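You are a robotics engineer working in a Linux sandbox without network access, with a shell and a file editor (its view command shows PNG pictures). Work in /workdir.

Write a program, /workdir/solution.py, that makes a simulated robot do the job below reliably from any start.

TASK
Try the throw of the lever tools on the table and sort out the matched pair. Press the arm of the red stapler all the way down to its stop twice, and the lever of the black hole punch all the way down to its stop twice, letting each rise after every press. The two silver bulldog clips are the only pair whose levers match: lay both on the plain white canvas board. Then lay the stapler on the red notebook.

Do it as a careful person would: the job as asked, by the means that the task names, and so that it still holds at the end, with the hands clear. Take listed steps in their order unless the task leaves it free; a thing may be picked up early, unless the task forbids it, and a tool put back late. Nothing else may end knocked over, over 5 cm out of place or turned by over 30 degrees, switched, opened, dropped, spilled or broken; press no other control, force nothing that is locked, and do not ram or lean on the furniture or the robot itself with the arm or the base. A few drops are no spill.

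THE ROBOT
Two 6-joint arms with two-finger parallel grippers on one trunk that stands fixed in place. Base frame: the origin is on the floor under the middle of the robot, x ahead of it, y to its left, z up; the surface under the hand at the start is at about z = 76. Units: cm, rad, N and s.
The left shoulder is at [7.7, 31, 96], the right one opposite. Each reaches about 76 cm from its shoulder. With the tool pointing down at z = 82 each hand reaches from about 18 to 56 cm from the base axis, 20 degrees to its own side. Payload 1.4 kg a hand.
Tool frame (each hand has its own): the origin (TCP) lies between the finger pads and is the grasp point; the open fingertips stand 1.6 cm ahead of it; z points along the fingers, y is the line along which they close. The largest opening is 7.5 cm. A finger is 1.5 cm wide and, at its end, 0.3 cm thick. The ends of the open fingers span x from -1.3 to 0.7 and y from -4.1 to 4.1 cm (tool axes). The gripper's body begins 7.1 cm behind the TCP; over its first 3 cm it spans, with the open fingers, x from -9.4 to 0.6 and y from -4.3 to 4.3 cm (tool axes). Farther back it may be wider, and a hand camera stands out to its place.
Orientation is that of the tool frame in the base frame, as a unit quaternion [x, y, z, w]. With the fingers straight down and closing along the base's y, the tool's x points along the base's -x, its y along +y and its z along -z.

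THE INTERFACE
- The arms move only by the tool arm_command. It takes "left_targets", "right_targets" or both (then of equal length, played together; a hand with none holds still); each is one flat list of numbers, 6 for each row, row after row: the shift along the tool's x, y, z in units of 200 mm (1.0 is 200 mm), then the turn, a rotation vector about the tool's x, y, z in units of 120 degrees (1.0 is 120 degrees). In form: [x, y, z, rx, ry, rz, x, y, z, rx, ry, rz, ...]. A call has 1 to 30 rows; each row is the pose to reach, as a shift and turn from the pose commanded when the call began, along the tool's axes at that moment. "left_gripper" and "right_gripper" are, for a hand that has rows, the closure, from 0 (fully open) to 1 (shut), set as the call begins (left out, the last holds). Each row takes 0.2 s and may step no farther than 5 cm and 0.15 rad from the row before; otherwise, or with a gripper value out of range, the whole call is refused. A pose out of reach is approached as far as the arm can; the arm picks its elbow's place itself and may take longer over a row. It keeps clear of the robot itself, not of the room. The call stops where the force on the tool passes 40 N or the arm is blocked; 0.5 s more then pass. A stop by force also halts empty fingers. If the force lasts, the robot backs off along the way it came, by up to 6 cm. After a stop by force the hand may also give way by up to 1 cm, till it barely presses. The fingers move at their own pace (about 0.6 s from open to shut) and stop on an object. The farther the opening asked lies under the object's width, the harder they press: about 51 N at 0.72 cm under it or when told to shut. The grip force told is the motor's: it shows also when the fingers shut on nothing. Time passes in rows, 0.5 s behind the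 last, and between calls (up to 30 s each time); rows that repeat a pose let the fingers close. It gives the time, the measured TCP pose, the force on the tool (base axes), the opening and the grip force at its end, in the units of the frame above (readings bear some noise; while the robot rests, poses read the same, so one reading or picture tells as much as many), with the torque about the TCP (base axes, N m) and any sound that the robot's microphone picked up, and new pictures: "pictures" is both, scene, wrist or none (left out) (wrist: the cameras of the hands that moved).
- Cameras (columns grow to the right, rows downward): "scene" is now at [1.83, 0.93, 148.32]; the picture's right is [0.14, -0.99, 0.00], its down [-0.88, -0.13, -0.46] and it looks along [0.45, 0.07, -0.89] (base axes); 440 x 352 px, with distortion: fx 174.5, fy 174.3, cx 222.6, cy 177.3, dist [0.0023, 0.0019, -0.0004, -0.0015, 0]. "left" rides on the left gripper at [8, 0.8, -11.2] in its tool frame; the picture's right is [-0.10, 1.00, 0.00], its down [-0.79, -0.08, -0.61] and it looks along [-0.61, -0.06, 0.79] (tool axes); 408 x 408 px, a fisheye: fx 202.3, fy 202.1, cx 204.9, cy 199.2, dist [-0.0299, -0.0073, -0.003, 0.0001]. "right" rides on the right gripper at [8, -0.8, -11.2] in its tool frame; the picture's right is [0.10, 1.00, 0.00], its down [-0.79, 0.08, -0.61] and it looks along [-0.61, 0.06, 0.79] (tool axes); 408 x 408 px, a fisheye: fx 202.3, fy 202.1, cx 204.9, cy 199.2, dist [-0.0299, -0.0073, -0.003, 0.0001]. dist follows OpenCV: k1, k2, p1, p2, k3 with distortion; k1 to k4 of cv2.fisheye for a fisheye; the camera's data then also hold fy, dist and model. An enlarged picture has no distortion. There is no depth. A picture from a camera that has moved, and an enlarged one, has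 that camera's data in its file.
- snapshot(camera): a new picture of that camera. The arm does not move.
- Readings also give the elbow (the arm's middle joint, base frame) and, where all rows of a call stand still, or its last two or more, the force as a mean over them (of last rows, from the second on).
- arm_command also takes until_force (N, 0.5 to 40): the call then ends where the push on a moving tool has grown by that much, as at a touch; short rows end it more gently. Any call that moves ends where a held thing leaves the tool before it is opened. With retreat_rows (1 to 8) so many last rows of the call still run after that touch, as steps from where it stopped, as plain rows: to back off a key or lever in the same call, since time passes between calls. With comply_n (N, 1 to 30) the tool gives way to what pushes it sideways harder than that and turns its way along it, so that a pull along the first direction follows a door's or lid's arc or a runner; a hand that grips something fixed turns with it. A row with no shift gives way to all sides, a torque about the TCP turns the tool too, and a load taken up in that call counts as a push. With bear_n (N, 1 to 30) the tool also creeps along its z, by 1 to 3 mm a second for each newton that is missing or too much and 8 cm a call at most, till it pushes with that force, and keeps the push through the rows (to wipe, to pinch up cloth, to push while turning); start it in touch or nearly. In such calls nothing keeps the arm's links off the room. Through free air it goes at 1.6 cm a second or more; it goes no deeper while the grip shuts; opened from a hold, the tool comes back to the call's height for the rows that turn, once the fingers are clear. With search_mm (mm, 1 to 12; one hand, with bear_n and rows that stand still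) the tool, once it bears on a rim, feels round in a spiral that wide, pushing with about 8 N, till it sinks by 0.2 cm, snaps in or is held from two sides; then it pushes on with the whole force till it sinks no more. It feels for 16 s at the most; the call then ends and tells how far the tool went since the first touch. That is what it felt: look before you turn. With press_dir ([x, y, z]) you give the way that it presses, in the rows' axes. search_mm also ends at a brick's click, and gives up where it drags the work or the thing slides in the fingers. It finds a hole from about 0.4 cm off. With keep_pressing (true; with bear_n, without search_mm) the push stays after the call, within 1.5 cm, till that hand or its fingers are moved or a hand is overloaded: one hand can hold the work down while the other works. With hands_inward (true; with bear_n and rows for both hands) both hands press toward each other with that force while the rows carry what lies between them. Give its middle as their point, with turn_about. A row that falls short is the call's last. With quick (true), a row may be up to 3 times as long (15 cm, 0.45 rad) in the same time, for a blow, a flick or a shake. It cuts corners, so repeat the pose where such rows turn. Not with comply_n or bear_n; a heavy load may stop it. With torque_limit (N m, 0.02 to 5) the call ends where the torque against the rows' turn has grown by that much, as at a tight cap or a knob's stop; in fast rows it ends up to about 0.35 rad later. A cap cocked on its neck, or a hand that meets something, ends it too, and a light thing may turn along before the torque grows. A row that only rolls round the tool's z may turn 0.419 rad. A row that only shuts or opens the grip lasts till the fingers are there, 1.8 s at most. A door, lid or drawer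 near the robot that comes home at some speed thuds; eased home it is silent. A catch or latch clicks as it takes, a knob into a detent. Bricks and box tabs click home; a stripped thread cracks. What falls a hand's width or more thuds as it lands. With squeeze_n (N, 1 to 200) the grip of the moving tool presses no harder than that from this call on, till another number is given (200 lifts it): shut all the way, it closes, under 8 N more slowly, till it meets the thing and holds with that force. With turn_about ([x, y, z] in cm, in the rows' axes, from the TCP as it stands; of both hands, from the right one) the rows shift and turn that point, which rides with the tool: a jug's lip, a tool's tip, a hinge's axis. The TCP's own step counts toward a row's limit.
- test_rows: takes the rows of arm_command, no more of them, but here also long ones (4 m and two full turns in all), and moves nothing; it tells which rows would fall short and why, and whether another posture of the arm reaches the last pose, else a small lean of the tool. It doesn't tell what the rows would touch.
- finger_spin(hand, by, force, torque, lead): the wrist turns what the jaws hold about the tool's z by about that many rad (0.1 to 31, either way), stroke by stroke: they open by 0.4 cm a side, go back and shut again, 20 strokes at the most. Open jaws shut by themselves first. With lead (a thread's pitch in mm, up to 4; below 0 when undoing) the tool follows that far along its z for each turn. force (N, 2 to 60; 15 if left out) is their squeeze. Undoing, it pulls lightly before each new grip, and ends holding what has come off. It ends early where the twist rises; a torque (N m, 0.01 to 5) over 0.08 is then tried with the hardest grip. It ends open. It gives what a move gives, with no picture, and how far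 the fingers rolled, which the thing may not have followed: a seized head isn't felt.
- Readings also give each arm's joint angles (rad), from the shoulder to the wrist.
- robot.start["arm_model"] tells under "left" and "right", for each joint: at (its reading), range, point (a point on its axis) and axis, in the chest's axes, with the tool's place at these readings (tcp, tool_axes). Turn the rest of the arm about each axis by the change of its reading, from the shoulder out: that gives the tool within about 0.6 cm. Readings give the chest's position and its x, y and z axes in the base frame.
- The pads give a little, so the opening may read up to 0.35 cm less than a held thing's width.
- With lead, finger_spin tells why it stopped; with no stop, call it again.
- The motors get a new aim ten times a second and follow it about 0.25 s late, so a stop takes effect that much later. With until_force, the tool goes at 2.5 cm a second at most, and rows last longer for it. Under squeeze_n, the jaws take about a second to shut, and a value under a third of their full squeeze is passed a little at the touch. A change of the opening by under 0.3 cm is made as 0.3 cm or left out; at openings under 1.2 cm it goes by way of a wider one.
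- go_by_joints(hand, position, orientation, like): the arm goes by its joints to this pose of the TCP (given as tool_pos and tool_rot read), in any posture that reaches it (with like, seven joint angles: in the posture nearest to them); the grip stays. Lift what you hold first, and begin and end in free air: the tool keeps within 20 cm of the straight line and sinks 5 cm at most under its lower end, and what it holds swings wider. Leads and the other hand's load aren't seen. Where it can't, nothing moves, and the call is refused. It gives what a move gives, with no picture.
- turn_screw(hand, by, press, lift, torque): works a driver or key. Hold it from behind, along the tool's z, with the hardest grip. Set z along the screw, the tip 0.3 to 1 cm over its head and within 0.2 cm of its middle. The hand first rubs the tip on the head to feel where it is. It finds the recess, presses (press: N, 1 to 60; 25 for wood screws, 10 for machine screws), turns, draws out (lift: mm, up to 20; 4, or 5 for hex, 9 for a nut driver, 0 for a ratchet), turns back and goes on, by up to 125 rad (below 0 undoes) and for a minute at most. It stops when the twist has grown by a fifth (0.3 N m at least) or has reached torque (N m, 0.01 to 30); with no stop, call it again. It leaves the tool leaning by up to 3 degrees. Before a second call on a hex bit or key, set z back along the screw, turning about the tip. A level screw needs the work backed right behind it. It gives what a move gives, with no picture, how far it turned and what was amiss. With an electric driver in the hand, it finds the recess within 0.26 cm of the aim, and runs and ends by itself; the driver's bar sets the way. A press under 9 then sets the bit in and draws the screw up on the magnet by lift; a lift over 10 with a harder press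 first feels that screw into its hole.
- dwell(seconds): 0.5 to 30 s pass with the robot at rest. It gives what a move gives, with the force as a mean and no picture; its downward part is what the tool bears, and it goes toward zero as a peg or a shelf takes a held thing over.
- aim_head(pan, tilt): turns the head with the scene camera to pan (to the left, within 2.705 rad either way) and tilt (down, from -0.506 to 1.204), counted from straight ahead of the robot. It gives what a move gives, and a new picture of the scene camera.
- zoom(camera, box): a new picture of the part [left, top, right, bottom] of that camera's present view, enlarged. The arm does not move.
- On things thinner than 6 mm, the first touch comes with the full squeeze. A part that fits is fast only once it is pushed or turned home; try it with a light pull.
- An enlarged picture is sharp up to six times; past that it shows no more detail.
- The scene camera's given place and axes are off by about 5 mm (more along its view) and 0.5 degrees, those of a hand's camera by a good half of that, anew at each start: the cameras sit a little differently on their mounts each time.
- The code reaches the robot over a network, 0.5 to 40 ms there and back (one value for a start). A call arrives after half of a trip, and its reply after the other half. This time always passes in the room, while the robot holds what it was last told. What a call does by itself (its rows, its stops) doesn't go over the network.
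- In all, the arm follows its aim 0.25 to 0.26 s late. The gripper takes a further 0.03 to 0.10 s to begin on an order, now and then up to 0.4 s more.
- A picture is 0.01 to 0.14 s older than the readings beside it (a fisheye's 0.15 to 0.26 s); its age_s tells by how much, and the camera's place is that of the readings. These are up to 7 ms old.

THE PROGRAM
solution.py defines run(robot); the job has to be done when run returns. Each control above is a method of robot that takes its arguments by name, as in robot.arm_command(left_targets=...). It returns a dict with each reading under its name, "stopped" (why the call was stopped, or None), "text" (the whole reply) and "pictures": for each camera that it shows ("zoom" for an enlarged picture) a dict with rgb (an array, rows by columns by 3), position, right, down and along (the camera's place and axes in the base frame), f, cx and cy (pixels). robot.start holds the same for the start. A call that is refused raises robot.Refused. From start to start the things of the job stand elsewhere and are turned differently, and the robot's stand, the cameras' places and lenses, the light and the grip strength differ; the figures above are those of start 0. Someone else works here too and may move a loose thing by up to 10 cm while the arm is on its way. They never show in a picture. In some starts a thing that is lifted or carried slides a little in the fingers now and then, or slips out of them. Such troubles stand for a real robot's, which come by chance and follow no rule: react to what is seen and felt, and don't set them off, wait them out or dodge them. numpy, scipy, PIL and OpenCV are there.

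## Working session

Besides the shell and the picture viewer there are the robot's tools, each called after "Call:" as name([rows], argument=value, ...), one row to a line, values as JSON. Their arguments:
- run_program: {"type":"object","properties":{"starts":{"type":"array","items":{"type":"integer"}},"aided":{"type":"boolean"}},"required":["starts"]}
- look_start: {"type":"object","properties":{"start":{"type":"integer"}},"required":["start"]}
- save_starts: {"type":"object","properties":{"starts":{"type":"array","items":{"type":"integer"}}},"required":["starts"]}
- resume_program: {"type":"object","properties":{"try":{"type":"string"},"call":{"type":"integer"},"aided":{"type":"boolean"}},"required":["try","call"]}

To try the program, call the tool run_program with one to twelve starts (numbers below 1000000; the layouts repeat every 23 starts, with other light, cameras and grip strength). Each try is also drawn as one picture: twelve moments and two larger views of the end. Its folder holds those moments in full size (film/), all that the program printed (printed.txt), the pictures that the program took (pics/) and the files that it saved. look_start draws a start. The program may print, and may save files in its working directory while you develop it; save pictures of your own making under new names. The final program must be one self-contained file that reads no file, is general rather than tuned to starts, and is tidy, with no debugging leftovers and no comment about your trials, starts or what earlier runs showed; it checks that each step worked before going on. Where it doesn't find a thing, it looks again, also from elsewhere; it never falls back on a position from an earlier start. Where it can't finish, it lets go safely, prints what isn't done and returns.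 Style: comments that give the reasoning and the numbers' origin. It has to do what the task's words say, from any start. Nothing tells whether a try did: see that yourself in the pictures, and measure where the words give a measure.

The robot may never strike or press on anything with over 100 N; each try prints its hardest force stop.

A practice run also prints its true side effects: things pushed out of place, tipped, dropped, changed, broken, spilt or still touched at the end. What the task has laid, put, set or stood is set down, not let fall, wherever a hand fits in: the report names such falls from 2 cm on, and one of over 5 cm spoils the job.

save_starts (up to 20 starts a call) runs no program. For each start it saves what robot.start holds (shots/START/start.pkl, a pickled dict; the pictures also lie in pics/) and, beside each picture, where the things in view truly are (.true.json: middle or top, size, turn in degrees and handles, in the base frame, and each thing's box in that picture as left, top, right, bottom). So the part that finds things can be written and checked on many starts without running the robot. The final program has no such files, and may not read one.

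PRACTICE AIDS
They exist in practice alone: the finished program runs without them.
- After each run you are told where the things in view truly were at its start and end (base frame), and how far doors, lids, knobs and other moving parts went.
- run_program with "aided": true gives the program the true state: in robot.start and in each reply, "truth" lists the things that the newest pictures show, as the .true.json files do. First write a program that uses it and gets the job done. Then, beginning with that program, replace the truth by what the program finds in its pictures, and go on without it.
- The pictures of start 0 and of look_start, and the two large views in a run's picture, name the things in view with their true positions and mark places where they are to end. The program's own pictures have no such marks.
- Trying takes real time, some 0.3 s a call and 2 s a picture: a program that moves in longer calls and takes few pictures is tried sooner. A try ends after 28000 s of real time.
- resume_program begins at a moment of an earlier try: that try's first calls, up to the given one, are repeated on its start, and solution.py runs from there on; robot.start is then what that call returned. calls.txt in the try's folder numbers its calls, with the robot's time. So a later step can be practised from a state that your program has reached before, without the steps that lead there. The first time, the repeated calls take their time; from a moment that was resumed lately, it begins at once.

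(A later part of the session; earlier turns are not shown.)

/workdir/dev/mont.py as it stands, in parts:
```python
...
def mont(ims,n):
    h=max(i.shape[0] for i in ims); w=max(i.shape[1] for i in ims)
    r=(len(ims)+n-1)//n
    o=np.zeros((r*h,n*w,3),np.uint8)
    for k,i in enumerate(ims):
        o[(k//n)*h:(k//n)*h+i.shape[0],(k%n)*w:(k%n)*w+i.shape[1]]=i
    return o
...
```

```bash
cd /workdir; cat > dev/base.py <<'E'
import numpy as np, cv2, pickle, time
from scipy.spatial.transform import Rotation as Rot
DOWN=np.array([[-1.,0,0],[0,1,0],[0,0,-1]])
def Rz(a): return Rot.from_rotvec([0,0,a]).as_matrix()
def Ry(a): return Rot.from_rotvec([0,a,0]).as_matrix()
def ori(yaw,tilt=0.): return Rz(yaw)@Ry(-tilt)@DOWN
def wrap(a): return (a+np.pi)%(2*np.pi)-np.pi
SIDE={'left':1,'right':-1}
def ik(h,p,R):
    W=np.array(p)-4.43*R[:,0]-16.64*R[:,2]-[6,30*SIDE[h],96]
    az=np.arctan2(W[1],W[0]); er=np.array([np.cos(az),np.sin(az),0]); et=np.array([-er[1],er[0],0])
    z=R[:,2]; a4=np.arctan2(z@er,z[2])%(2*np.pi); q5=np.arcsin(z@et)
    r=np.hypot(W[0],W[1])-2-7.38*np.sin(a4); u=W[2]-7.38*np.cos(a4); d=np.hypot(r,u)
    c=(d*d-26.4**2-25.22**2)/(2*26.4*25.22)
    if abs(c)>1: return None
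    e=np.arccos(c); q2=np.arctan2(r,u)-np.arctan2(25.22*np.sin(e),26.4+25.22*np.cos(e)); q3=e+0.24
    x0=np.cos(a4)*er-np.sin(a4)*np.array([0,0,1.])
    q6=np.arctan2(R[:,1]@x0,R[:,0]@x0)
    return np.array([az,q2,q3,a4-q2-q3,q5,q6])
LO=np.array([-2.5,-1.536,0.24,-1.536,-1.536,-2.06]); HI=np.array([2.5,2.06,3.05,1.536,1.536,2.06])
def margin(h,p,R):
    q=ik(h,p,R)
    return -1 if q is None else min((q-LO).min(),(HI-q).min())
def project(c,P):
    d=np.asarray(P,float)-c['position']; x,y,z=d@c['right'],d@c['down'],d@c['along']
    fy=c.get('fy',c['f'])
    if c.get('model')=='fisheye':
        r=np.hypot(x,y)+1e-9; t=np.arctan2(r,z); k=c['dist']
        s=t*(1+t*t*(k[0]+t*t*(k[1]+t*t*(k[2]+t*t*k[3]))))/r
        s=np.where(t>1.2,1e3,s)
        return np.stack([c['cx']+c['f']*x*s,c['cy']+fy*y*s],-1)
    z=np.maximum(z,1e-3); x=x/z; y=y/z
    if 'dist' in c:
        k=c['dist']; r2=x*x+y*y; g=1+r2*(k[0]+r2*(k[1]+r2*k[4]))
        x,y=x*g+2*k[2]*x*y+k[3]*(r2+2*x*x),y*g+k[2]*(r2+2*y*y)+2*k[3]*x*y
    return np.stack([c['cx']+c['f']*x,c['cy']+fy*y],-1)
class Bot:
    def __init__(s,robot):
        s.r=robot; s.last=robot.start; s.log=[]; s.cmd={h:s.pose(h) for h in SIDE}; s.tag=None
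    def call(s,name,**k):
        o=getattr(s.r,name)(**k)
        if 'left_tool_pos' in o: s.last=o
        s.log.append((name,s.tag,k,o))
        return o
    def pose(s,h):
        return np.array(s.last[h+'_tool_pos']),Rot.from_quat(s.last[h+'_tool_rot']).as_matrix()
    def rows(s,h,p,R,step=3.,turn=0.12,hold=0):
        p0,R0=s.cmd[h]
        d=R0.T@(np.array(p)-p0); w=Rot.from_matrix(R0.T@R).as_rotvec()
        n=max(1,int(np.ceil(max(np.linalg.norm(d)/step,np.linalg.norm(w)/turn))))
        rows=[np.r_[d/20,w/np.radians(120)]*min(1,(i+1)/n) for i in range(n+hold)]
        return [float(v) for r in rows for v in r]
    def move(s,h,p,R,grip=None,step=3.,turn=0.12,hold=0,**k):
        k[h+'_targets']=s.rows(h,p,R,step,turn,hold)
        if len(k[h+'_targets'])>180:
            p0,R0=s.cmd[h]; del k[h+'_targets']
            s.move(h,(p0+p)/2,R0@Rot.from_rotvec(Rot.from_matrix(R0.T@R).as_rotvec()/2).as_matrix(),grip,step,turn)
            return s.move(h,p,R,grip,step,turn,hold,**k)
        if grip is not None: k[h+'_gripper']=grip
        o=s.call('arm_command',**k)
        s.cmd[h]=(np.array(p,float),R) if not o['stopped'] else s.pose(h)
        s.show(h,p,R)
        return o
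    def show(s,h,p=None,R=None):
        o=s.last; p1,R1=s.pose(h)
        e='' if p is None else f" err {np.round(p1-p,2)} {np.degrees(Rot.from_matrix(R1@R.T).as_rotvec()).round(1)}"
        print(f"t{o['clock']:.1f} {h} {p1}{e} F{o[h+'_ft_force']} w{o[h+'_grip_width']} {o['stopped']} {o.get('heard','')}")
    def save(s,name='log.pkl'):
        pickle.dump((s.r.start,s.log),open(name,'wb'))
    def survey(s):
        s.tag='park'
        s.move('right',[25,-48,102],ori(-0.5)); s.move('left',[25,48,102],ori(0.5))
        s.tag='scene'
        c=s.call('aim_head',pan=0.0,tilt=1.0)['pictures']['scene']
        for x0,x1 in((14,50),(48,92)):
            for y0,y1 in((-45,1),(-1,45)):
                uv=project(c,[[x,y,76] for x in(x0,x1) for y in(y0,y1)])
                s.tag='tile'
                s.call('zoom',camera='scene',box=[int(v) for v in np.r_[uv.min(0),uv.max(0)+1]])
        return c
def things(o,name): return [t for t in o['truth'] if t['name']==name]
E
cat > dev/t.py <<'E'
from base import *
st,log=pickle.load(open('../runs/005_start0/log.pkl','rb'))
for n,k,o in log[1:45:8]:
  for h in SIDE:
    print(h,ik(h,o[h+'_tool_pos'],Rot.from_quat(o[h+'_tool_rot']).as_matrix()).round(3),o[h+'_joint angles'])
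print([ (o.keys()) for n,k,o in log if 'thud' in o['text']][0])
E
cd dev; python3 t.py; cd ..
cat dev/base.py > solution.py; cat >> solution.py <<'E'
def run(robot):
    b=Bot(robot)
    b.survey()
    for h in SIDE:
        s=SIDE[h]
        for x,y,z,yaw,tilt in [(35,15,92,0,0),(35,15,86,0,0),(45,15,92,0,0),(35,15,92,1.2,0),(35,15,92,-1.6,0),(35,0,92,-0.7,0),(45,15,92,-0.3,0.4),(55,10,92,-0.3,0.4),(62,5,92,-0.4,0.75),(40,20,92,-0.3,0.75),(40,20,92,-1.5,0.75),(40,20,92,1.2,0.75),(35,15,92,0,0)]:
            p=[x,y*s,z]; R=ori(yaw*s,tilt); b.tag='wrist'
            print(margin(h,p,R))
            if margin(h,p,R)>0: b.move(h,p,R,hold=2,pictures='wrist')
        b.move(h,[25,48*s,102],ori(0.5*s))
    b.save()
E
```

```text
left [-3.700e-01  9.580e-01  7.380e-01  1.433e+00  1.000e-03 -6.150e-01] [0.37, 0.956, 0.0, 0.742, 1.431, 1.571, -0.616]
right [-0.717  0.135  1.523  1.478 -0.002  0.218] [-0.717, 0.133, 0.0, 1.525, 1.477, 1.573, -0.216]
left [-0.374  0.969  1.011  1.156 -0.003 -0.625] [0.375, 0.969, 0.0, 1.011, 1.157, 1.569, -0.625]
right [-0.718  0.136  1.522  1.478 -0.002  0.219] [-0.717, 0.133, 0.0, 1.524, 1.477, 1.573, -0.218]
left [-0.378  0.968  1.047  1.108  0.008 -0.624] [0.377, 0.967, 0.0, 1.047, 1.108, 1.578, -0.623]
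right [-0.717  0.134  1.524  1.476 -0.003  0.218] [-0.717, 0.134, 0.0, 1.524, 1.478, 1.573, -0.218]
left [ 0.717  0.151  1.513  1.491  0.004 -0.214] [-0.717, 0.152, 0.0, 1.511, 1.492, 1.574, -0.215]
right [ 0.164  0.631  1.25   1.257  0.01  -0.166] [0.164, 0.63, 0.0, 1.251, 1.257, 1.56, 0.166]
left [ 0.717  0.152  1.511  1.492  0.004 -0.214] [-0.717, 0.152, 0.0, 1.511, 1.492, 1.574, -0.215]
right [ 0.164  0.707  1.418  1.025  0.003 -0.162] [0.164, 0.705, 0.0, 1.421, 1.025, 1.567, 0.162]
left [ 0.718  0.151  1.511  1.491  0.004 -0.214] [-0.717, 0.152, 0.0, 1.51, 1.492, 1.574, -0.215]
right [ 0.164  0.724  1.451  0.988  0.004 -0.162] [0.164, 0.723, 0.0, 1.452, 0.988, 1.567, 0.162]
dict_keys(['stopped', 'text', 'clock', 'left_tool_pos', 'left_tool_rot', 'left_ft_force', 'left_mean force', 'left_ft_torque', 'left_grip_width', 'left_finger_force', 'left_joint angles', 'left_elbow', 'right_tool_pos', 'right_tool_rot', 'right_ft_force', 'right_mean force', 'right_ft_torque', 'right_grip_width', 'right_finger_force', 'right_joint angles', 'right_elbow', "left joints allow a turn about the tool's z of", 'chest position', 'chest axes', 'head pan, tilt', 'heard', 'truth', 'pictures'])
```

Call:
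run_program(starts=[2,7,18], aided=true)

```text
start 2: the program ran to its end; ended at 88 s after 35 calls; force stops 0; side effects: none; picture: runs/006_start2/film.png
truly, at the start (base frame, cm): stapler arm middle [44.4, 19.6, 80.1], turned to -0.0 degrees (shut 0.0, open 9.0); hole punch lever middle [46.9, -18.0, 81.8], turned to -0.0 degrees (shut 0.0, open 16.0); bulldog clip middle [31.9, 21.4, 76.8], turned -38.0 degrees; white canvas board middle [47.7, -4.8, 76.2], turned -86.0 degrees; bulldog clip middle [39.5, 3.9, 76.8], turned 162.0 degrees; stapler middle [44.4, 19.7, 77.6], turned -90.0 degrees; spare journal middle [66.8, -3.1, 76.7], turned 178.0 degrees; clip lever middle [38.4, 4.2, 77.3], turned to -31.0 degrees (shut -31.0, open 30.0); hole punch middle [48.0, -18.0, 78.0], turned -90.0 degrees; clip lever middle [32.8, 20.6, 77.3], turned to -31.0 degrees (shut -31.0, open 30.0); wide flat brush middle [64.7, -24.1, 76.7], turned 0.0 degrees
truly, at the end (base frame, cm): stapler arm middle [44.4, 19.6, 80.1], turned to -0.0 degrees (shut 0.0, open 9.0); hole punch lever middle [46.9, -18.0, 81.8], turned to -0.0 degrees (shut 0.0, open 16.0); bulldog clip middle [31.9, 21.4, 76.8], turned -38.0 degrees; white canvas board middle [47.7, -4.8, 76.2], turned -86.0 degrees; bulldog clip middle [39.5, 3.9, 76.8], turned 162.0 degrees; stapler middle [44.4, 19.7, 77.6], turned -90.0 degrees; spare journal middle [66.8, -3.1, 76.7], turned 178.0 degrees; clip lever middle [32.8, 20.6, 77.3], turned to -31.0 degrees (shut -31.0, open 30.0)
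truly, parts that move: stapler arm turns from 0 (shut) to 9 (open) degrees: -0 at the start, -0 to -0 on the way, -0 at the end; hole punch lever turns from 0 (shut) to 16 (open) degrees: -0 at the start, -0 to -0 on the way, -0 at the end; clip lever turns from -31 (shut) to 30 (open) degrees: -31 at the start, -31 to -31 on the way, -31 at the end; clip lever turns from -31 (shut) to 30 (open) degrees: -31 at the start, -31 to -31 on the way, -31 at the end; clip lever turns from -31 (shut) to 30 (open) degrees: -31 at the start, -31 to -31 on the way, -31 at the end; wide flat brush bristles turns from -45 (shut) to 45 (open) degrees: 0.1 at the start, 0.1 to 0.1 on the way, 0.1 at the end
4.95 10.25 92.45] err [-0.05  0.25  0.45] [-0.2 -0.3 -0.1] F[-6.4, 3.0, -1.4] w7.5 None 
0.6291441307314706
t29.6 left [62.05  5.23 92.82] err [0.05 0.23 0.82] [-0.  -0.7  0.5] F[-1.2, 1.4, 2.0] w7.5 None 
0.7334605263559473
t32.4 left [40.35 19.87 92.17] err [ 0.35 -0.13  0.17] [ 0.1 -0.3  0.1] F[2.8, -1.0, 0.0] w7.5 None 
0.6085780019338662
t35.3 left [39.91 19.98 91.98] err [-0.09 -0.02 -0.02] [ 0.4 -0.   0.1] F[-1.4, -1.3, 0.8] w7.5 None 
0.2942765287136879
t40.9 left [39.87 20.19 92.14] err [-0.13  0.19  0.14] [ 0.1 -0.3 -0.2] F[-3.4, 2.7, -0.5] w7.5 None 
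0.3839690661555011
t44.2 left [34.85 15.02 92.01] err [-0.15  0.02  0.01] [ 0.2 -0.2  0. ] F[-4.0, 1.6, -0.4] w7.5 None 
t47.2 left [ 24.97  47.79 102.01] err [-0.03 -0.21  0.01] [ 0.1 -0.1  0.2] F[-1.1, -2.0, -0.3] w7.5 None 
0.3839690661555011
t50.5 right [ 34.61 -15.25  92.24] err [-0.39 -0.25  0.24] [0.  0.2 0.2] F[-3.5, -2.4, 0.1] w7.5 None 
0.6039487157355168
t51.9 right [ 35.19 -14.94  86.53] err [0.19 0.06 0.53] [ 0.3 -0.7  0. ] F[0.5, 0.2, 2.6] w7.5 None 
0.14749024646182574
t53.6 right [ 44.9  -14.92  92.39] err [-0.1   0.08  0.39] [ 0.1 -0.5 -0.2] F[-7.3, -3.1, -1.8] w7.5 None 
0.4335595832340351
t56.6 right [ 35.14 -15.04  91.81] err [ 0.14 -0.04 -0.19] [-0.2  0.4  0.1] F[3.3, 1.4, 0.7] w7.5 None 
0.4090821845588797
t62.3 right [ 35.08 -15.02  91.75] err [ 0.08 -0.02 -0.25] [-0.3  0.5 -0.4] F[3.2, 2.4, 0.9] w7.5 None 
0.13938940728962046
t64.9 right [35.05 -0.19 92.2 ] err [ 0.05 -0.19  0.2 ] [ 0.3 -0.1  0.2] F[-4.1, -4.8, -1.1] w7.5 None 
0.7911412550241257
t67.3 right [ 45.09 -14.84  91.56] err [ 0.09  0.16 -0.44] [-0.4  0.7 -0.3] F[4.6, 2.4, 1.0] w7.5 None 
0.4663243859794175
t69.0 right [55.2  -9.99 92.77] err [0.2  0.01 0.77] [ 0.3 -0.8 -0.1] F[-3.3, -1.9, 0.1] w7.5 None 
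0.6291441307314706
t70.8 right [62.06 -5.22 92.78] err [ 0.06 -0.22  0.78] [ 0.2 -0.6 -0.4] F[-2.7, -1.6, 1.8] w7.5 None 
0.7334605263559473
t73.5 right [ 40.21 -19.88  92.01] err [0.21 0.12 0.01] [-0.2 -0.3  0. ] F[2.8, 1.2, 0.2] w7.5 None 
0.6085780019338662
t76.5 right [ 39.87 -20.    91.97] err [-0.13  0.   -0.03] [-0.2 -0.3 -0.3] F[-4.6, 0.5, -1.1] w7.5 None 
0.2942765287136879
t82.0 right [ 39.92 -20.21  92.16] err [-0.08 -0.21  0.16] [-0.1 -0.3 -0. ] F[-2.8, -2.7, -1.5] w7.5 None 
0.3839690661555011
t85.4 right [ 34.96 -15.06  92.14] err [-0.04 -0.06  0.14] [-0.2 -0.5 -0.1] F[-2.4, -0.5, 0.0] w7.5 None 
t88.3 right [ 24.86 -48.07 101.98] err [-0.14 -0.07 -0.02] [-0.6 -0.1 -0.2] F[-0.4, 1.9, -1.5] w7.5 None

start 7: the program ran to its end; ended at 88 s after 35 calls; force stops 0; side effects: none; picture: runs/006_start7/film.png
truly, at the start (base frame, cm): stapler arm middle [39.8, 30.0, 80.1], turned to -0.0 degrees (shut 0.0, open 9.0); hole punch lever middle [41.9, -13.0, 81.8], turned to -0.0 degrees (shut 0.0, open 16.0); bulldog clip middle [31.1, 17.5, 76.8], turned 157.0 degrees; white canvas board middle [40.3, 8.1, 76.2], turned 57.0 degrees; bulldog clip middle [27.8, -13.1, 76.8], turned 177.0 degrees; stapler middle [39.9, 29.9, 77.6], turned 144.0 degrees; spare journal middle [62.5, 0.2, 76.7], turned -92.0 degrees; clip lever middle [26.6, -13.0, 77.3], turned to -31.0 degrees (shut -31.0, open 30.0); hole punch middle [43.0, -13.0, 78.0], turned -90.0 degrees; clip lever middle [30.0, 18.0, 77.3], turned to -31.0 degrees (shut -31.0, open 30.0); wide flat brush middle [59.7, -19.1, 76.7], turned 0.0 degrees
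truly, at the end (base frame, cm): stapler arm middle [39.8, 30.0, 80.1], turned to -0.0 degrees (shut 0.0, open 9.0); hole punch lever middle [41.9, -13.0, 81.8], turned to -0.0 degrees (shut 0.0, open 16.0); bulldog clip middle [31.1, 17.5, 76.8], turned 157.0 degrees; white canvas board middle [40.3, 8.1, 76.2], turned 57.0 degrees; bulldog clip middle [27.8, -13.1, 76.8], turned 177.0 degrees; stapler middle [39.9, 29.9, 77.6], turned 144.0 degrees; spare journal middle [62.5, 0.2, 76.7], turned -92.0 degrees; clip lever middle [30.0, 18.0, 77.3], turned to -31.0 degrees (shut -31.0, open 30.0); clip lever middle [26.6, -13.0, 77.3], turned to -31.0 degrees (shut -31.0, open 30.0); ribbon offcut middle [57.3, 32.1, 76.2], its own corners [[55.5, 33.8, 76.2], [57.9, 29.9, 76.2], [59.1, 30.5, 76.2], [56.8, 34.3, 76.2]], 100% lying open
truly, parts that move: stapler arm turns from 0 (shut) to 9 (open) degrees: -0 at the start, -0 to -0 on the way, -0 at the end; hole punch lever turns from 0 (shut) to 16 (open) degrees: -0 at the start, -0 to -0 on the way, -0 at the end; clip lever turns from -31 (shut) to 30 (open) degrees: -31 at the start, -31 to -31 on the way, -31 at the end; clip lever turns from -31 (shut) to 30 (open) degrees: -31 at the start, -31 to -31 on the way, -31 at the end; clip lever turns from -31 (shut) to 30 (open) degrees: -31 at the start, -31 to -31 on the way, -31 at the end; wide flat brush bristles turns from -45 (shut) to 45 (open) degrees: 0.1 at the start, 0.1 to 0.1 on the way, 0.1 at the end; heat tool switch slides from 0 (shut) to 12 (open) mm: 0 at the start, 0 to 0 on the way, 0 at the end; lime-banded brush bristles turns from -45 (shut) to 45 (open) degrees: 0.1 at the start, 0.1 to 0.1 on the way, 0.1 at the end
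67] err [0.03 0.22 0.67] [-0.1 -0.5  0. ] F[-7.6, 3.9, -1.6] w7.5 None 
0.6291441307314706
t29.7 left [61.87  5.08 92.81] err [-0.13  0.08  0.81] [-0.2 -0.4  0.3] F[-0.8, 1.2, 1.1] w7.5 None 
0.7334605263559473
t32.5 left [40.31 20.02 92.12] err [0.31 0.02 0.12] [ 0.  -0.5 -0.1] F[3.8, -1.3, 1.3] w7.5 None 
0.6085780019338662
t35.4 left [39.81 19.98 92.02] err [-0.19 -0.02  0.02] [ 0.4  0.1 -0. ] F[-2.8, -2.6, -0.8] w7.5 None 
0.2942765287136879
t41.0 left [39.77 20.21 92.1 ] err [-0.23  0.21  0.1 ] [-0.1 -0.1  0. ] F[-3.0, 3.0, -0.7] w7.5 None 
0.3839690661555011
t44.3 left [34.79 15.01 92.11] err [-0.21  0.01  0.11] [ 0.2 -0.5  0. ] F[-3.5, 1.1, -0.8] w7.5 None 
t47.2 left [ 25.09  47.91 102.06] err [ 0.09 -0.09  0.06] [ 0.3 -0.1 -0.2] F[-2.2, -2.8, -1.7] w7.5 None 
0.3839690661555011
t50.5 right [ 34.84 -15.15  92.08] err [-0.16 -0.15  0.08] [ 0.3 -0.1  0. ] F[-3.1, -1.5, -0.8] w7.5 None 
0.6039487157355168
t51.9 right [ 35.25 -15.03  86.44] err [ 0.25 -0.03  0.44] [ 0.6 -0.6 -0.1] F[0.7, 0.6, 2.8] w7.5 None 
0.14749024646182574
t53.6 right [ 45.03 -14.94  92.15] err [0.03 0.06 0.15] [ 0.5 -0.5 -0.3] F[-6.8, -1.9, -1.9] w7.5 None 
0.4335595832340351
t56.5 right [ 35.15 -15.14  91.67] err [ 0.15 -0.14 -0.33] [-0.   0.6  0.1] F[3.4, 1.2, 0.0] w7.5 None 
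0.4090821845588797
t62.3 right [ 34.94 -15.    91.73] err [-0.06  0.   -0.27] [-0.3  0.5 -0.7] F[3.0, 1.7, 0.3] w7.5 None 
0.13938940728962046
t64.8 right [35.02 -0.17 92.2 ] err [ 0.02 -0.17  0.2 ] [ 0.4 -0.4  0.3] F[-4.0, -5.2, -1.1] w7.5 None 
0.7911412550241257
t67.2 right [ 45.11 -14.87  91.78] err [ 0.11  0.13 -0.22] [-0.4  0.6 -0.1] F[6.1, 1.9, 0.3] w7.5 None 
0.4663243859794175
t68.9 right [ 55.03 -10.03  92.45] err [ 0.03 -0.03  0.45] [ 0.3 -0.4  0.3] F[-12.4, -5.4, -3.2] w7.5 None 
0.6291441307314706
t70.6 right [62.04 -5.1  92.46] err [ 0.04 -0.1   0.46] [ 0.2 -0.3 -0.4] F[-8.0, -4.3, -0.9] w7.5 None 
0.7334605263559473
t73.4 right [ 40.12 -20.05  91.87] err [ 0.12 -0.05 -0.13] [ 0.   0.4 -0.1] F[5.5, 2.4, 0.5] w7.5 None 
0.6085780019338662
t76.3 right [ 39.82 -19.86  91.95] err [-0.18  0.14 -0.05] [-0.1 -0.1 -0.3] F[-3.8, 1.1, 0.1] w7.5 None 
0.2942765287136879
t81.9 right [ 39.95 -20.07  92.08] err [-0.05 -0.07  0.08] [ 0.2 -0.1  0.1] F[-2.4, -3.3, -0.6] w7.5 None 
0.3839690661555011
t85.2 right [ 35.06 -14.94  91.95] err [ 0.06  0.06 -0.05] [ 0.1 -0.3  0. ] F[-3.6, -0.8, -1.2] w7.5 None 
t88.1 right [ 24.86 -47.83 101.92] err [-0.14  0.17 -0.08] [-0.1 -0.1  0. ] F[-2.9, 3.9, -3.1] w7.5 None

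start 18: the program ran to its end; ended at 88 s after 35 calls; force stops 0; side effects: none; picture: runs/006_start18/film.png
truly, at the start (base frame, cm): stapler arm middle [39.3, 26.2, 80.1], turned to -0.0 degrees (shut 0.0, open 9.0); hole punch lever middle [46.9, -13.0, 81.8], turned to -0.0 degrees (shut 0.0, open 16.0); bulldog clip middle [30.8, 21.8, 76.8], turned 44.0 degrees; white canvas board middle [36.2, 9.9, 76.1], turned -58.0 degrees; bulldog clip middle [33.8, -3.9, 76.8], turned 160.0 degrees; stapler middle [39.3, 26.1, 77.6], turned 77.0 degrees; spare journal middle [70.4, 3.5, 76.7], turned 176.0 degrees; clip lever middle [31.7, 22.6, 77.3], turned to -31.0 degrees (shut -31.0, open 30.0); clip lever middle [32.7, -3.5, 77.3], turned to -31.0 degrees (shut -31.0, open 30.0); hole punch middle [48.0, -13.0, 78.0], turned -90.0 degrees; ribbon offcut middle [62.3, 32.1, 76.2], its own corners [[60.5, 33.8, 76.2], [62.9, 29.9, 76.2], [64.1, 30.4, 76.2], [61.8, 34.3, 76.2]], 100% lying open
truly, at the end (base frame, cm): stapler arm middle [39.3, 26.2, 80.1], turned to -0.0 degrees (shut 0.0, open 9.0); hole punch lever middle [46.9, -13.0, 81.8], turned to -0.0 degrees (shut 0.0, open 16.0); bulldog clip middle [30.8, 21.8, 76.8], turned 44.0 degrees; white canvas board middle [36.2, 9.9, 76.1], turned -58.0 degrees; bulldog clip middle [33.8, -3.9, 76.8], turned 160.0 degrees; stapler middle [39.3, 26.1, 77.6], turned 77.0 degrees; spare journal middle [70.4, 3.5, 76.7], turned 176.0 degrees; clip lever middle [31.7, 22.6, 77.3], turned to -31.0 degrees (shut -31.0, open 30.0)
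truly, parts that move: stapler arm turns from 0 (shut) to 9 (open) degrees: -0 at the start, -0 to -0 on the way, -0 at the end; hole punch lever turns from 0 (shut) to 16 (open) degrees: -0 at the start, -0 to -0 on the way, -0 at the end; clip lever turns from -31 (shut) to 30 (open) degrees: -31 at the start, -31 to -31 on the way, -31 at the end; clip lever turns from -31 (shut) to 30 (open) degrees: -31 at the start, -31 to -31 on the way, -31 at the end; clip lever turns from -31 (shut) to 30 (open) degrees: -31 at the start, -31 to -31 on the way, -31 at the end; wide flat brush bristles turns from -45 (shut) to 45 (open) degrees: 0.1 at the start, 0.1 to 0.1 on the way, 0.1 at the end; heat tool switch slides from 0 (shut) to 12 (open) mm: 0 at the start, 0 to 0 on the way, 0 at the end; lime-banded brush bristles turns from -45 (shut) to 45 (open) degrees: 0.1 at the start, 0.1 to 0.1 on the way, 0.1 at the end
 -0.1] F[-6.8, 3.0, -2.1] w7.49 None 
0.6291441307314706
t30.0 left [62.09  5.23 92.82] err [0.09 0.23 0.82] [-0.3 -0.3  0.5] F[0.3, -0.1, 1.8] w7.49 None 
0.7334605263559473
t32.7 left [40.25 19.86 92.25] err [ 0.25 -0.14  0.25] [ 0.2 -0.1  0.1] F[3.6, -1.8, 1.5] w7.49 None 
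0.6085780019338662
t35.6 left [39.81 19.99 91.95] err [-0.19 -0.01 -0.05] [ 0.3  0.  -0.1] F[-4.5, -1.6, -1.0] w7.49 None 
0.2942765287136879
t41.1 left [39.84 20.19 92.1 ] err [-0.16  0.19  0.1 ] [ 0.2 -0.1 -0.2] F[-2.4, 3.5, -1.1] w7.49 None 
0.3839690661555011
t44.4 left [34.97 15.   92.2 ] err [-0.03  0.    0.2 ] [ 0.3 -0.3  0. ] F[-2.6, 0.2, -0.8] w7.49 None 
t47.5 left [ 24.95  47.7  101.99] err [-0.05 -0.3  -0.01] [ 0.3  0.2 -0.2] F[0.8, 1.1, 0.7] w7.49 None 
0.3839690661555011
t50.9 right [ 34.76 -15.07  92.44] err [-0.24 -0.07  0.44] [ 0.1 -0.1  0. ] F[-3.3, -1.8, -0.2] w7.49 None 
0.6039487157355168
t52.2 right [ 34.94 -14.89  86.59] err [-0.06  0.11  0.59] [ 0.3 -0.6  0.1] F[0.4, -0.4, 1.5] w7.49 None 
0.14749024646182574
t53.9 right [ 44.75 -14.77  92.48] err [-0.25  0.23  0.48] [ 0.2 -0.6  0.1] F[-6.9, -1.4, -2.2] w7.49 None 
0.4335595832340351
t56.8 right [ 34.96 -15.09  91.89] err [-0.04 -0.09 -0.11] [-0.3  0.6  0.3] F[3.3, 0.1, 0.8] w7.49 None 
0.4090821845588797
t62.5 right [ 35.14 -15.11  91.87] err [ 0.14 -0.11 -0.13] [-0.2  0.3 -0.4] F[3.0, 1.7, -0.2] w7.49 None 
0.13938940728962046
t65.0 right [ 3.514e+01 -4.000e-02  9.229e+01] err [ 0.14 -0.04  0.29] [ 0.5 -0.4 -0.1] F[-1.3, -1.6, -0.2] w7.49 None 
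0.7911412550241257
t67.3 right [ 44.8  -15.07  91.64] err [-0.2  -0.07 -0.36] [-0.4  0.6  0. ] F[3.8, 2.4, -0.2] w7.49 None 
0.4663243859794175
t69.0 right [ 55.2  -10.24  92.39] err [ 0.2  -0.24  0.39] [ 0.2 -0.8  0.3] F[-7.4, -4.0, -2.1] w7.49 None 
0.6291441307314706
t70.7 right [62.15 -5.2  92.97] err [ 0.15 -0.2   0.97] [ 0.5 -0.4 -0.4] F[2.1, 0.7, 1.2] w7.49 None 
0.7334605263559473
t73.5 right [ 40.09 -20.02  92.35] err [ 0.09 -0.02  0.35] [ 0.1 -0.1 -0.1] F[1.8, 1.9, 2.0] w7.49 None 
0.6085780019338662
t76.4 right [ 39.77 -19.96  92.03] err [-0.23  0.04  0.03] [-0.1 -0.  -0.1] F[-3.9, 1.8, -1.0] w7.49 None 
0.2942765287136879
t81.9 right [ 40.   -20.1   92.17] err [ 0.   -0.1   0.17] [-0.2  0.   0. ] F[-2.9, -3.1, 0.1] w7.49 None 
0.3839690661555011
t85.2 right [ 34.86 -14.87  92.03] err [-0.14  0.13  0.03] [ 0.  -0.3  0.1] F[-3.7, -1.0, -0.3] w7.49 None 
t88.1 right [ 24.85 -47.93 102.1 ] err [-0.15  0.07  0.1 ] [-0.1 -0.1 -0.2] F[-3.4, 3.7, -4.0] w7.49 None
```

```bash
cd /workdir/dev; sed -i 's/print(f"t{o/log(f"t{o/' base.py; cat >> base.py <<'E'
def log(*a):
    with open('log.txt','a') as f: print(*a,file=f)
E
cat > vis.py <<'E'
from base import *
X0,X1,Y0,Y1,RES=12.,92.,-46.,46.,6.
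def grid(z=76.):
    xs=X1-(np.arange(int((X1-X0)*RES))+.5)/RES; ys=Y1-(np.arange(int((Y1-Y0)*RES))+.5)/RES
    X,Y=np.meshgrid(xs,ys,indexing='ij'); return np.dstack([X,Y,np.full_like(X,z)])
def sample(c,P,img=None):
    img=c['rgb'] if img is None else img
    uv=project(c,P).astype(np.float32); h,w=img.shape[:2]
    ok=(uv[...,0]>0)&(uv[...,0]<w-1)&(uv[...,1]>0)&(uv[...,1]<h-1)
    return cv2.remap(img,uv[...,0],uv[...,1],cv2.INTER_LINEAR),ok
def mosaic(tiles,z=76.):
    G=grid(z); out=np.zeros(G.shape,np.uint8)
    for c in tiles:
        i,ok=sample(c,G); out[ok]=i[ok]
    return out
def load(run):
    st,lg=pickle.load(open(f'/workdir/runs/{run}/log.pkl','rb'))
    return st,lg,[o['pictures']['zoom'] for n,t,k,o in lg if t=='tile']
if __name__=='__main__':
    from mont import mont
    ims=[]
    for r in('006_start2','006_start7','006_start18'):
        st,lg,T=load(r); ims.append(mosaic(T)[...,::-1])
    for r in('006_start2','006_start7','006_start18'):
        st,lg,T=load(r); c=[o['pictures']['left'] for n,t,k,o in lg if t=='wrist' and 'left' in o['pictures']][0]
        ims.append(mosaic([c])[...,::-1])
    cv2.imwrite('a.png',mont(ims,3))
E
python3 vis.py
```

```text
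(no output)
```

View /workdir/dev/a.png

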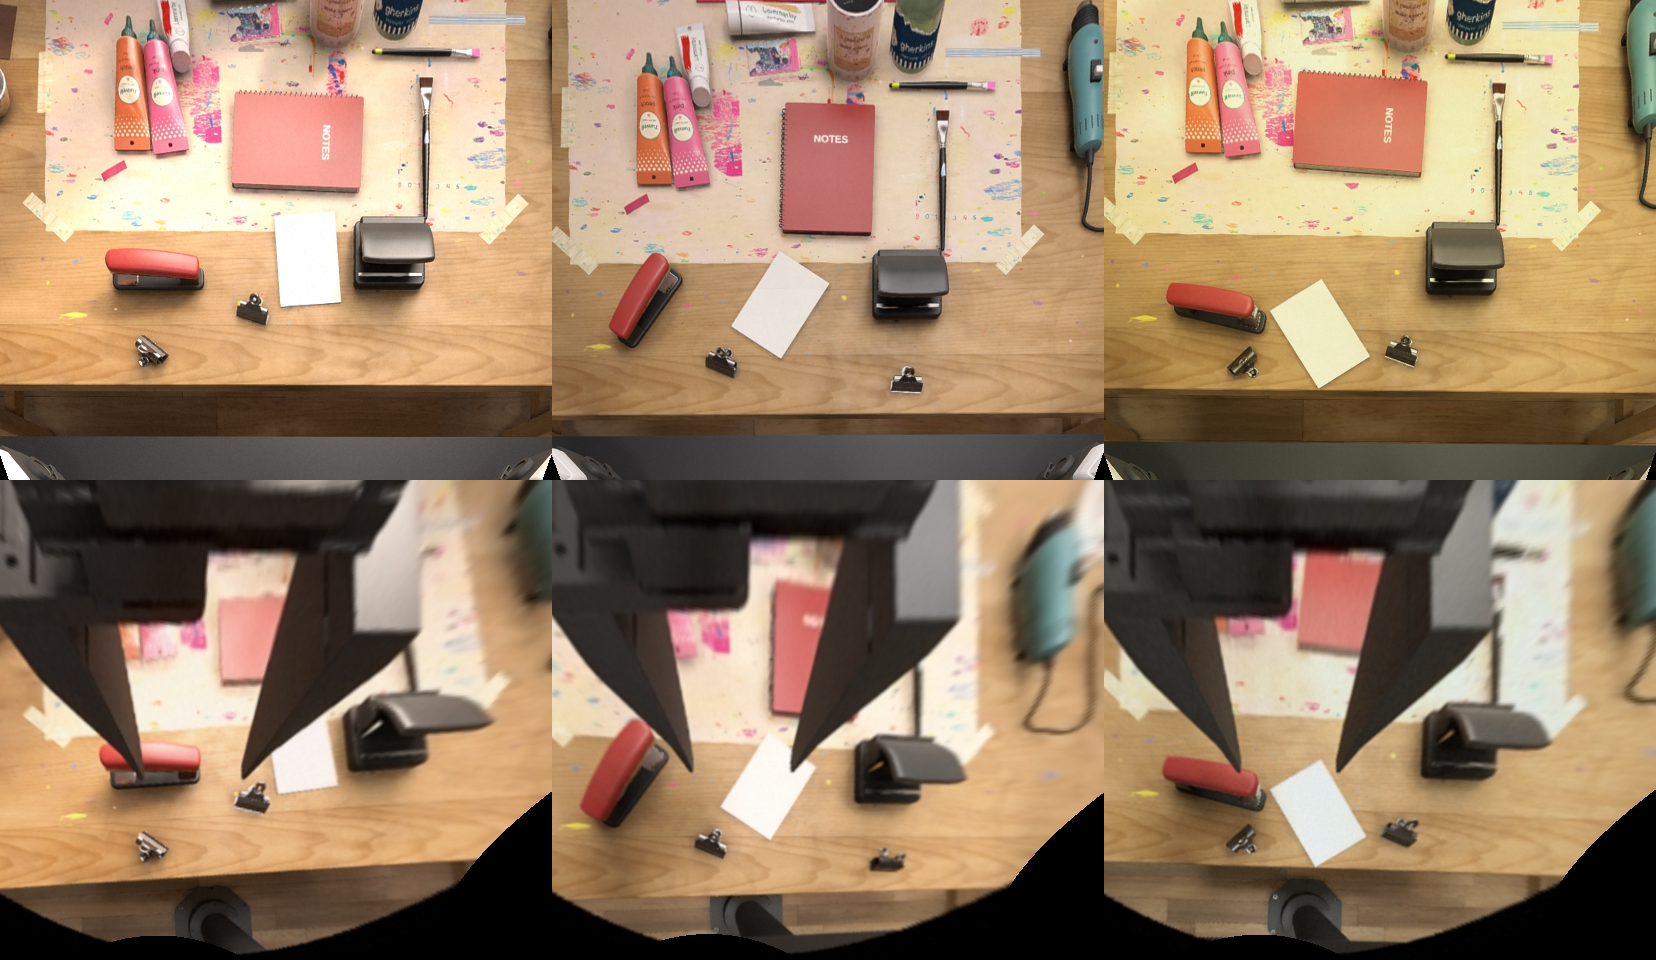

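```bash
cd /workdir/dev; cat >> vis.py <<'E'
from scipy.optimize import least_squares
def rays(c,uv):
    x=(uv[...,0]-c['cx'])/c['f']; y=(uv[...,1]-c['cy'])/c.get('fy',c['f'])
    if c.get('model')=='fisheye':
        r=np.hypot(x,y)+1e-9; t=r.copy(); k=c['dist']
        for _ in range(6): t=np.minimum(r/(1+t*t*(k[0]+t*t*(k[1]+t*t*(k[2]+t*t*k[3])))),1.5)
        x,y,z=x*np.sin(t)/r,y*np.sin(t)/r,np.cos(t)
    else: z=np.ones_like(x)
    return x[...,None]*c['right']+y[...,None]*c['down']+z[...,None]*c['along']
def hit(c,uv,z=76.):
    d=rays(c,uv); s=(z-c['position'][2])/np.minimum(d[...,2],-1e-3)
    return c['position']+d*s[...,None]
def moved(c,v):
    R=Rot.from_rotvec(v[:3]).as_matrix()
    return {**c,'position':c['position']+v[3:],**{k:R@c[k] for k in('right','down','along')}}
def detail(rgb):
    l=np.log(rgb.astype(np.float32)+12)
    d=cv2.GaussianBlur(l,(0,0),1.0)-cv2.GaussianBlur(l,(0,0),4)
    return np.tanh(d/0.04)
def register(c,M,dbg=False):
    h,w=c['rgb'].shape[:2]; UV=np.dstack(np.meshgrid(np.arange(w),np.arange(h))).astype(float)
    A=detail(c['rgb']); g=c['rgb'].max(2); lit=g>0.45*np.percentile(g,75)
    v=np.zeros(6); r=10
    for S in (28,6,4):
        k=moved(c,v); P=hit(k,UV)
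        mu,mv=((Y1-P[...,1])*RES-.5).astype(np.float32),((X1-P[...,0])*RES-.5).astype(np.float32)
        B0=cv2.remap(M,mu,mv,cv2.INTER_LINEAR); ok=(B0.max(2)>0.45*np.percentile(M.max(2),75))&(np.linalg.norm(P-k['position'],axis=2)<55)
        B=cv2.copyMakeBorder(detail(B0)*cv2.erode(ok.astype(np.uint8),np.ones((5,5)))[...,None],S,S,S,S,cv2.BORDER_CONSTANT)
        good=cv2.erode((lit&ok).astype(np.uint8),np.ones((2*r+5,2*r+5)))
        pts=np.array([(x,y) for y in range(r,h-r,14) for x in range(r,w-r,14) if good[y,x]])
        N=np.array([cv2.matchTemplate(B[y-r:y+r+1+2*S,x-r:x+r+1+2*S],A[y-r:y+r+1,x-r:x+r+1],cv2.TM_CCOEFF_NORMED) for x,y in pts])
        if S>10:
            # image shift per rotation is nearly linear
            Pw=P[pts[:,1],pts[:,0]]
            J=np.stack([(project(moved(k,e*1e-3),Pw)-pts)/1e-3 for e in np.eye(6)[:3]],-1)
            a=np.radians(np.arange(-7,7.1,.5)); W=np.stack(np.meshgrid(a,a,a),-1).reshape(-1,3)
            Nd=np.array([cv2.dilate(np.maximum(n,0)**2,np.ones((3,3))) for n in N])
            o=np.clip(np.rint(S-np.einsum('pij,wj->wpi',J,W)),0,2*S).astype(int)
            sc=Nd[np.arange(len(pts)),o[...,1],o[...,0]].mean(1)
            v[:3]=W[sc.argmax()]; continue
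        obs,src,wt=[],[],[]
        for (x,y),n in zip(pts,N):
            j,i=np.unravel_index(n.argmax(),n.shape)
            if n[j,i]<.45 or min(i,j)==0 or max(i,j)==2*S: continue
            q=n[j-1:j+2,i-1:i+2]; gr=np.array([q[1,2]-q[1,0],q[2,1]-q[0,1]])/2
            xy=(q[2,2]+q[0,0]-q[0,2]-q[2,0])/4
            H=-np.array([[q[1,2]+q[1,0]-2*q[1,1],xy],[xy,q[2,1]+q[0,1]-2*q[1,1]]])
            e,V=np.linalg.eigh(H); e=np.maximum(e,1e-3)
            d=np.clip(V@(V.T@gr/e),-1,1)
            obs.append((x,y)); src.append(np.array([x+i-S,y+j-S])+d); wt.append((V*np.sqrt(e/.1))@V.T)
        obs,wt=np.array(obs),np.array(wt); Pw=hit(k,np.array(src))
        def res(v): return np.r_[np.einsum('pij,pj->pi',wt,project(moved(c,v),Pw)-obs).ravel(),v[3:]*.5]
        f=least_squares(res,v,loss='cauchy',f_scale=.5,x_scale=[.01]*3+[.3]*3); v=f.x
        inl=np.linalg.norm(f.fun[:-3].reshape(-1,2),axis=1)<1
    return v,inl.sum(),len(obs),len(pts)
E
cat > t.py <<'E'
from vis import *
import sys
for r in('006_start2','006_start7','006_start18'):
    st,lg,T=load(r); M=mosaic(T); print(r)
    for n,t,k,o in lg:
        if t=='wrist' and o.get('pictures'):
            (h,c),=o['pictures'].items(); t0=time.time()
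            try: v,*q=register(c,M)
            except Exception as e: print('fail',e); continue
            k2=moved(c,v); p=np.array(o[h+'_tool_pos']); R=Rot.from_rotvec(v[:3])
            tcp=k2['position']+R.apply(p-c['position'])
            Rt=Rot.from_quat(o[h+'_tool_rot'])
            if r!='006_start18' or h=='left': print(h[0],p.round(0),'rot',np.degrees(v[:3]).round(1),'cam',v[3:].round(1),'tcp',(tcp-p).round(1),*q)
print(time.time()-t0)
E
python3 t.py
```

```text
006_start2
l [35. 15. 92.] rot [ 0.7 -3.1 -3.6] cam [ 0.7  0.  -0.3] tcp [ 1.2 -0.4  0.2] 115 118 122
l [35. 15. 86.] rot [ 0.7 -3.1 -3.6] cam [ 0.7 -0.  -0.3] tcp [ 1.2 -0.4  0.2] 146 150 155
l [45. 15. 92.] rot [ 1.  -2.9 -3.9] cam [ 0.7 -0.2 -0.3] tcp [ 1.2 -0.5  0.1] 146 169 186
l [35. 15. 92.] rot [ 1.1 -2.9 -3.6] cam [-0.3 -0.3 -0.1] tcp [ 0.7 -0.3  0.2] 108 122 126
l [35. 15. 92.] rot [ 0.4 -3.  -3.5] cam [ 1.3 -1.3  0.5] tcp [ 1.4 -1.2  0.4] 117 124 136
l [35.  0. 92.] rot [-0.4 -3.  -3.5] cam [ 1.1 -0.7 -0.2] tcp [ 1.3 -1.2  0.2] 105 121 126
l [45. 15. 92.] rot [ 2.1 -3.2 -2.8] cam [ 1.  -0.3  0.2] tcp [ 1.1 -0.6  0.6] 120 153 162
l [55. 10. 92.] rot [ 2.1 -3.2 -2.6] cam [ 1.1 -0.3  0. ] tcp [ 1.2 -0.5  0.5] 126 156 183
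l [62.  5. 93.] rot [ 3.  -3.6 -1.2] cam [ 1.1 -0.5  0.2] tcp [ 1.1 -0.7  0.7] 40 62 95
l [40. 20. 92.] rot [ 3.  -3.2 -1.4] cam [ 0.9 -0.2  0.6] tcp [ 0.9 -0.4  1.1] 78 93 105
l [40. 20. 92.] rot [ 2.3 -4.6 -2.7] cam [ 1.6 -0.7  0.9] tcp [ 1.2 -0.6  0.3] 64 75 92
l [40. 20. 92.] rot [ 1.  -1.1 -3.1] cam [ 0.1 -0.5  0.3] tcp [ 0.8 -0.7  0.6] 72 79 92
l [35. 15. 92.] rot [ 0.7 -3.2 -3.9] cam [ 0.6 -0.1 -0.3] tcp [ 1.1 -0.5  0.2] 110 116 124
r [ 35. -15.  92.] rot [ 0.5 -3.5 -2.4] cam [0.2 0.  0.2] tcp [ 0.9 -0.2  0.7] 113 120 125
r [ 35. -15.  87.] rot [ 0.4 -3.5 -2.4] cam [0.2 0.  0.1] tcp [ 0.9 -0.3  0.7] 148 152 156
r [ 45. -15.  92.] rot [ 0.2 -3.1 -2.3] cam [0.4 0.1 0.2] tcp [ 1.  -0.2  0.6] 153 183 198
r [ 35. -15.  92.] rot [-0.5 -3.3 -2.4] cam [ 0.8 -0.3  0.5] tcp [ 1.1 -0.6  0.8] 100 126 138
r [ 35. -15.  92.] rot [ 0.9 -2.5 -2.6] cam [-0.2 -0.4  0.7] tcp [ 0.6 -0.2  0.8] 104 119 128
r [35. -0. 92.] rot [ 1.3 -2.8 -2.4] cam [-0.   0.2  0.1] tcp [0.8 0.1 0.5] 96 104 114
r [ 45. -15.  92.] rot [ 1.2 -3.  -2.3] cam [ 0.1 -0.   0.4] tcp [ 0.6 -0.3  1. ] 91 125 150
r [ 55. -10.  93.] rot [ 1.3 -2.8 -2.3] cam [ 0.3 -0.2  0.3] tcp [ 0.8 -0.5  0.9] 85 118 162
r [62. -5. 93.] rot [ 1.9 -1.8 -2.1] cam [ 0.3 -0.2  0.6] tcp [ 0.6 -0.6  1.2] 49 81 104
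r [ 40. -20.  92.] rot [ 1.6 -2.8 -1.9] cam [0.  0.  0.5] tcp [ 0.3 -0.4  1.2] 68 90 93
r [ 40. -20.  92.] rot [-0.2 -0.6 -1.5] cam [ 0.4 -1.   0.8] tcp [ 0.7 -1.   0.8] 55 70 79
r [ 40. -20.  92.] rot [ 0.8 -4.9 -1.5] cam [1.  0.2 0.5] tcp [0.9 0.  0.8] 57 69 80
r [ 35. -15.  92.] rot [ 0.5 -3.6 -2.3] cam [0.2 0.1 0.2] tcp [ 0.8 -0.2  0.7] 115 123 130
006_start7
l [35. 15. 92.] rot [-4.8  0.5 -0.6] cam [ 0.4  0.6 -0.1] tcp [ 0.3 -0.4 -0.1] 130 144 161
l [35. 15. 86.] rot [-4.8  0.4 -0.7] cam [ 0.5  0.6 -0.1] tcp [ 0.4 -0.4 -0. ] 159 174 196
l [45. 15. 92.] rot [-4.9  0.2 -0.9] cam [ 0.4  0.8 -0.2] tcp [ 0.3 -0.3 -0.1] 143 192 206
l [35. 15. 92.] rot [-4.9  0.3 -0.5] cam [0.6 0.4 0.9] tcp [ 0.6 -0.6  0.3] 124 149 172
l [35. 15. 92.] rot [-4.5  1.5 -0.4] cam [ 0.6  0.5 -1.3] tcp [ 0.3 -0.3 -0.6] 132 162 173
l [35.  0. 92.] rot [-3.9  2.4 -0.6] cam [ 0.9  0.8 -0.7] tcp [ 0.4  0.  -0.5] 131 149 162
l [45. 15. 92.] rot [-3.5 -0.4 -2.6] cam [ 0.3  0.8 -0.6] tcp [ 0.2 -0.1 -0.3] 124 169 185
l [55. 10. 93.] rot [-3.3 -0.1 -2.5] cam [ 0.4  1.3 -0.6] tcp [ 0.3  0.4 -0.3] 105 139 161
l [62.  5. 93.] rot [-1.4 -0.5 -3.4] cam [ 0.7  1.5 -0.5] tcp [ 0.3  0.7 -0.3] 47 68 107
l [40. 20. 92.] rot [-1.7 -1.4 -3.6] cam [ 0.5  0.4 -0.7] tcp [ 0.2 -0.4 -0.3] 75 112 135
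l [40. 20. 92.] rot [-3.6 -3.3 -0.5] cam [ 0.7 -0.3 -0.3] tcp [ 0.7 -0.5  0.6] 67 96 106
l [40. 20. 92.] rot [-4.5  2.8  0.9] cam [ 0.4 -0.2  0.2] tcp [ 0.1 -0.4 -1. ] 117 127 135
l [35. 15. 92.] rot [-4.8  0.4 -0.9] cam [ 0.3  0.5 -0.2] tcp [ 0.2 -0.5 -0.1] 132 148 163
r [ 35. -15.  92.] rot [-3.5  1.7 -4.2] cam [ 1.6  0.7 -0.1] tcp [ 1.3 -0.6 -0.3] 143 161 167
r [ 35. -15.  86.] rot [-3.5  1.9 -4.1] cam [1.7 0.7 0. ] tcp [ 1.3 -0.6 -0.3] 173 197 208
r [ 45. -15.  92.] rot [-3.2  2.1 -4. ] cam [1.5 1.  0. ] tcp [ 1.1 -0.2 -0.3] 159 183 190
r [ 35. -15.  92.] rot [-3.2  2.3 -4.1] cam [ 2.4  0.  -0.9] tcp [ 1.4 -0.8 -0.6] 118 134 138
r [ 35. -15.  92.] rot [-3.7  1.3 -4.2] cam [ 0.9 -0.3  0.3] tcp [ 1.2 -1.  -0.2] 138 155 166
r [35. -0. 92.] rot [-4.2  0.6 -4.2] cam [1.4 0.2 0.1] tcp [ 1.6 -1.1 -0.4] 139 146 150
r [ 45. -15.  92.] rot [-1.8  2.6 -4.4] cam [ 1.   0.7 -0.2] tcp [ 0.9 -0.4 -0.8] 124 152 157
r [ 55. -10.  92.] rot [-2.   3.5 -4.5] cam [ 0.8  0.3 -0.5] tcp [ 0.6 -0.8 -1.3] 107 138 159
r [62. -5. 92.] rot [-0.3  3.6 -4.4] cam [ 0.8  0.2 -0.6] tcp [ 1.  -0.8 -1.4] 68 89 133
r [ 40. -20.  92.] rot [-0.   3.6 -4.3] cam [ 1.1  0.8 -0.5] tcp [ 1.2 -0.1 -1.3] 105 124 131
r [ 40. -20.  92.] rot [-2.3  6.2 -3.1] cam [ 0.4  0.1 -0.1] tcp [ 0.8 -0.  -0.7] 68 84 92
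r [ 40. -20.  92.] rot [-2.  -1.2 -2.7] cam [ 2.2 -0.4 -0.6] tcp [ 1.7 -0.7  0. ] 93 94 96
r [ 35. -15.  92.] rot [-3.6  1.6 -4. ] cam [ 1.6  0.9 -0.1] tcp [ 1.3 -0.4 -0.3] 145 165 170
006_start18
l [35. 16. 92.] rot [-0.8 -0.2  1.3] cam [-0.6 -0.   0.6] tcp [-0.6 -0.   0.7] 78 95 114
l [35. 15. 86.] rot [-0.8 -0.1  1.3] cam [-0.6 -0.   0.6] tcp [-0.5  0.   0.6] 94 115 142
l [45. 15. 92.] rot [-0.6 -0.3  1.1] cam [-0.5 -0.4  0.6] tcp [-0.4 -0.4  0.6] 147 175 203
l [35. 15. 92.] rot [-0.2 -0.3  1.4] cam [ 0.3 -0.5  0.7] tcp [ 0.2 -0.4  0.7] 98 124 141
l [35. 15. 92.] rot [-0.3  0.3  1.5] cam [-0.6  0.8  0.4] tcp [-0.5  0.8  0.5] 99 120 138
l [35.  0. 92.] rot [-0.6  0.1  1.3] cam [-0.8  0.2  0.3] tcp [-0.7  0.2  0.4] 99 109 124
l [45. 15. 92.] rot [-1.2  0.2  0.5] cam [-0.9  0.1  0.4] tcp [-0.8  0.   0.4] 143 162 193
l [55. 10. 92.] rot [-1.   0.8  0.7] cam [-0.5  0.   0.5] tcp [-0.5  0.   0.4] 158 182 196
l [62.  5. 93.] rot [-1.   1.1  0.2] cam [-0.5  0.1  0.2] tcp [-0.5  0.1  0. ] 67 90 124
l [40. 20. 92.] rot [-1.7  0.1 -0.3] cam [-0.9  0.4  0.1] tcp [-0.9  0.3  0.2] 85 102 129
l [40. 20. 92.] rot [-0.4  0.5  0.7] cam [-0.7  0.8  0.2] tcp [-0.6  0.8  0.3] 66 83 97
l [40. 20. 92.] rot [-0.8 -1.1  1.1] cam [ 0.4 -0.6  0.1] tcp [ 0.2 -0.5  0. ] 85 93 101
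l [35. 15. 92.] rot [-0.7 -0.2  1.1] cam [-0.6 -0.2  0.6] tcp [-0.6 -0.2  0.7] 84 106 118
0.7017648220062256
```

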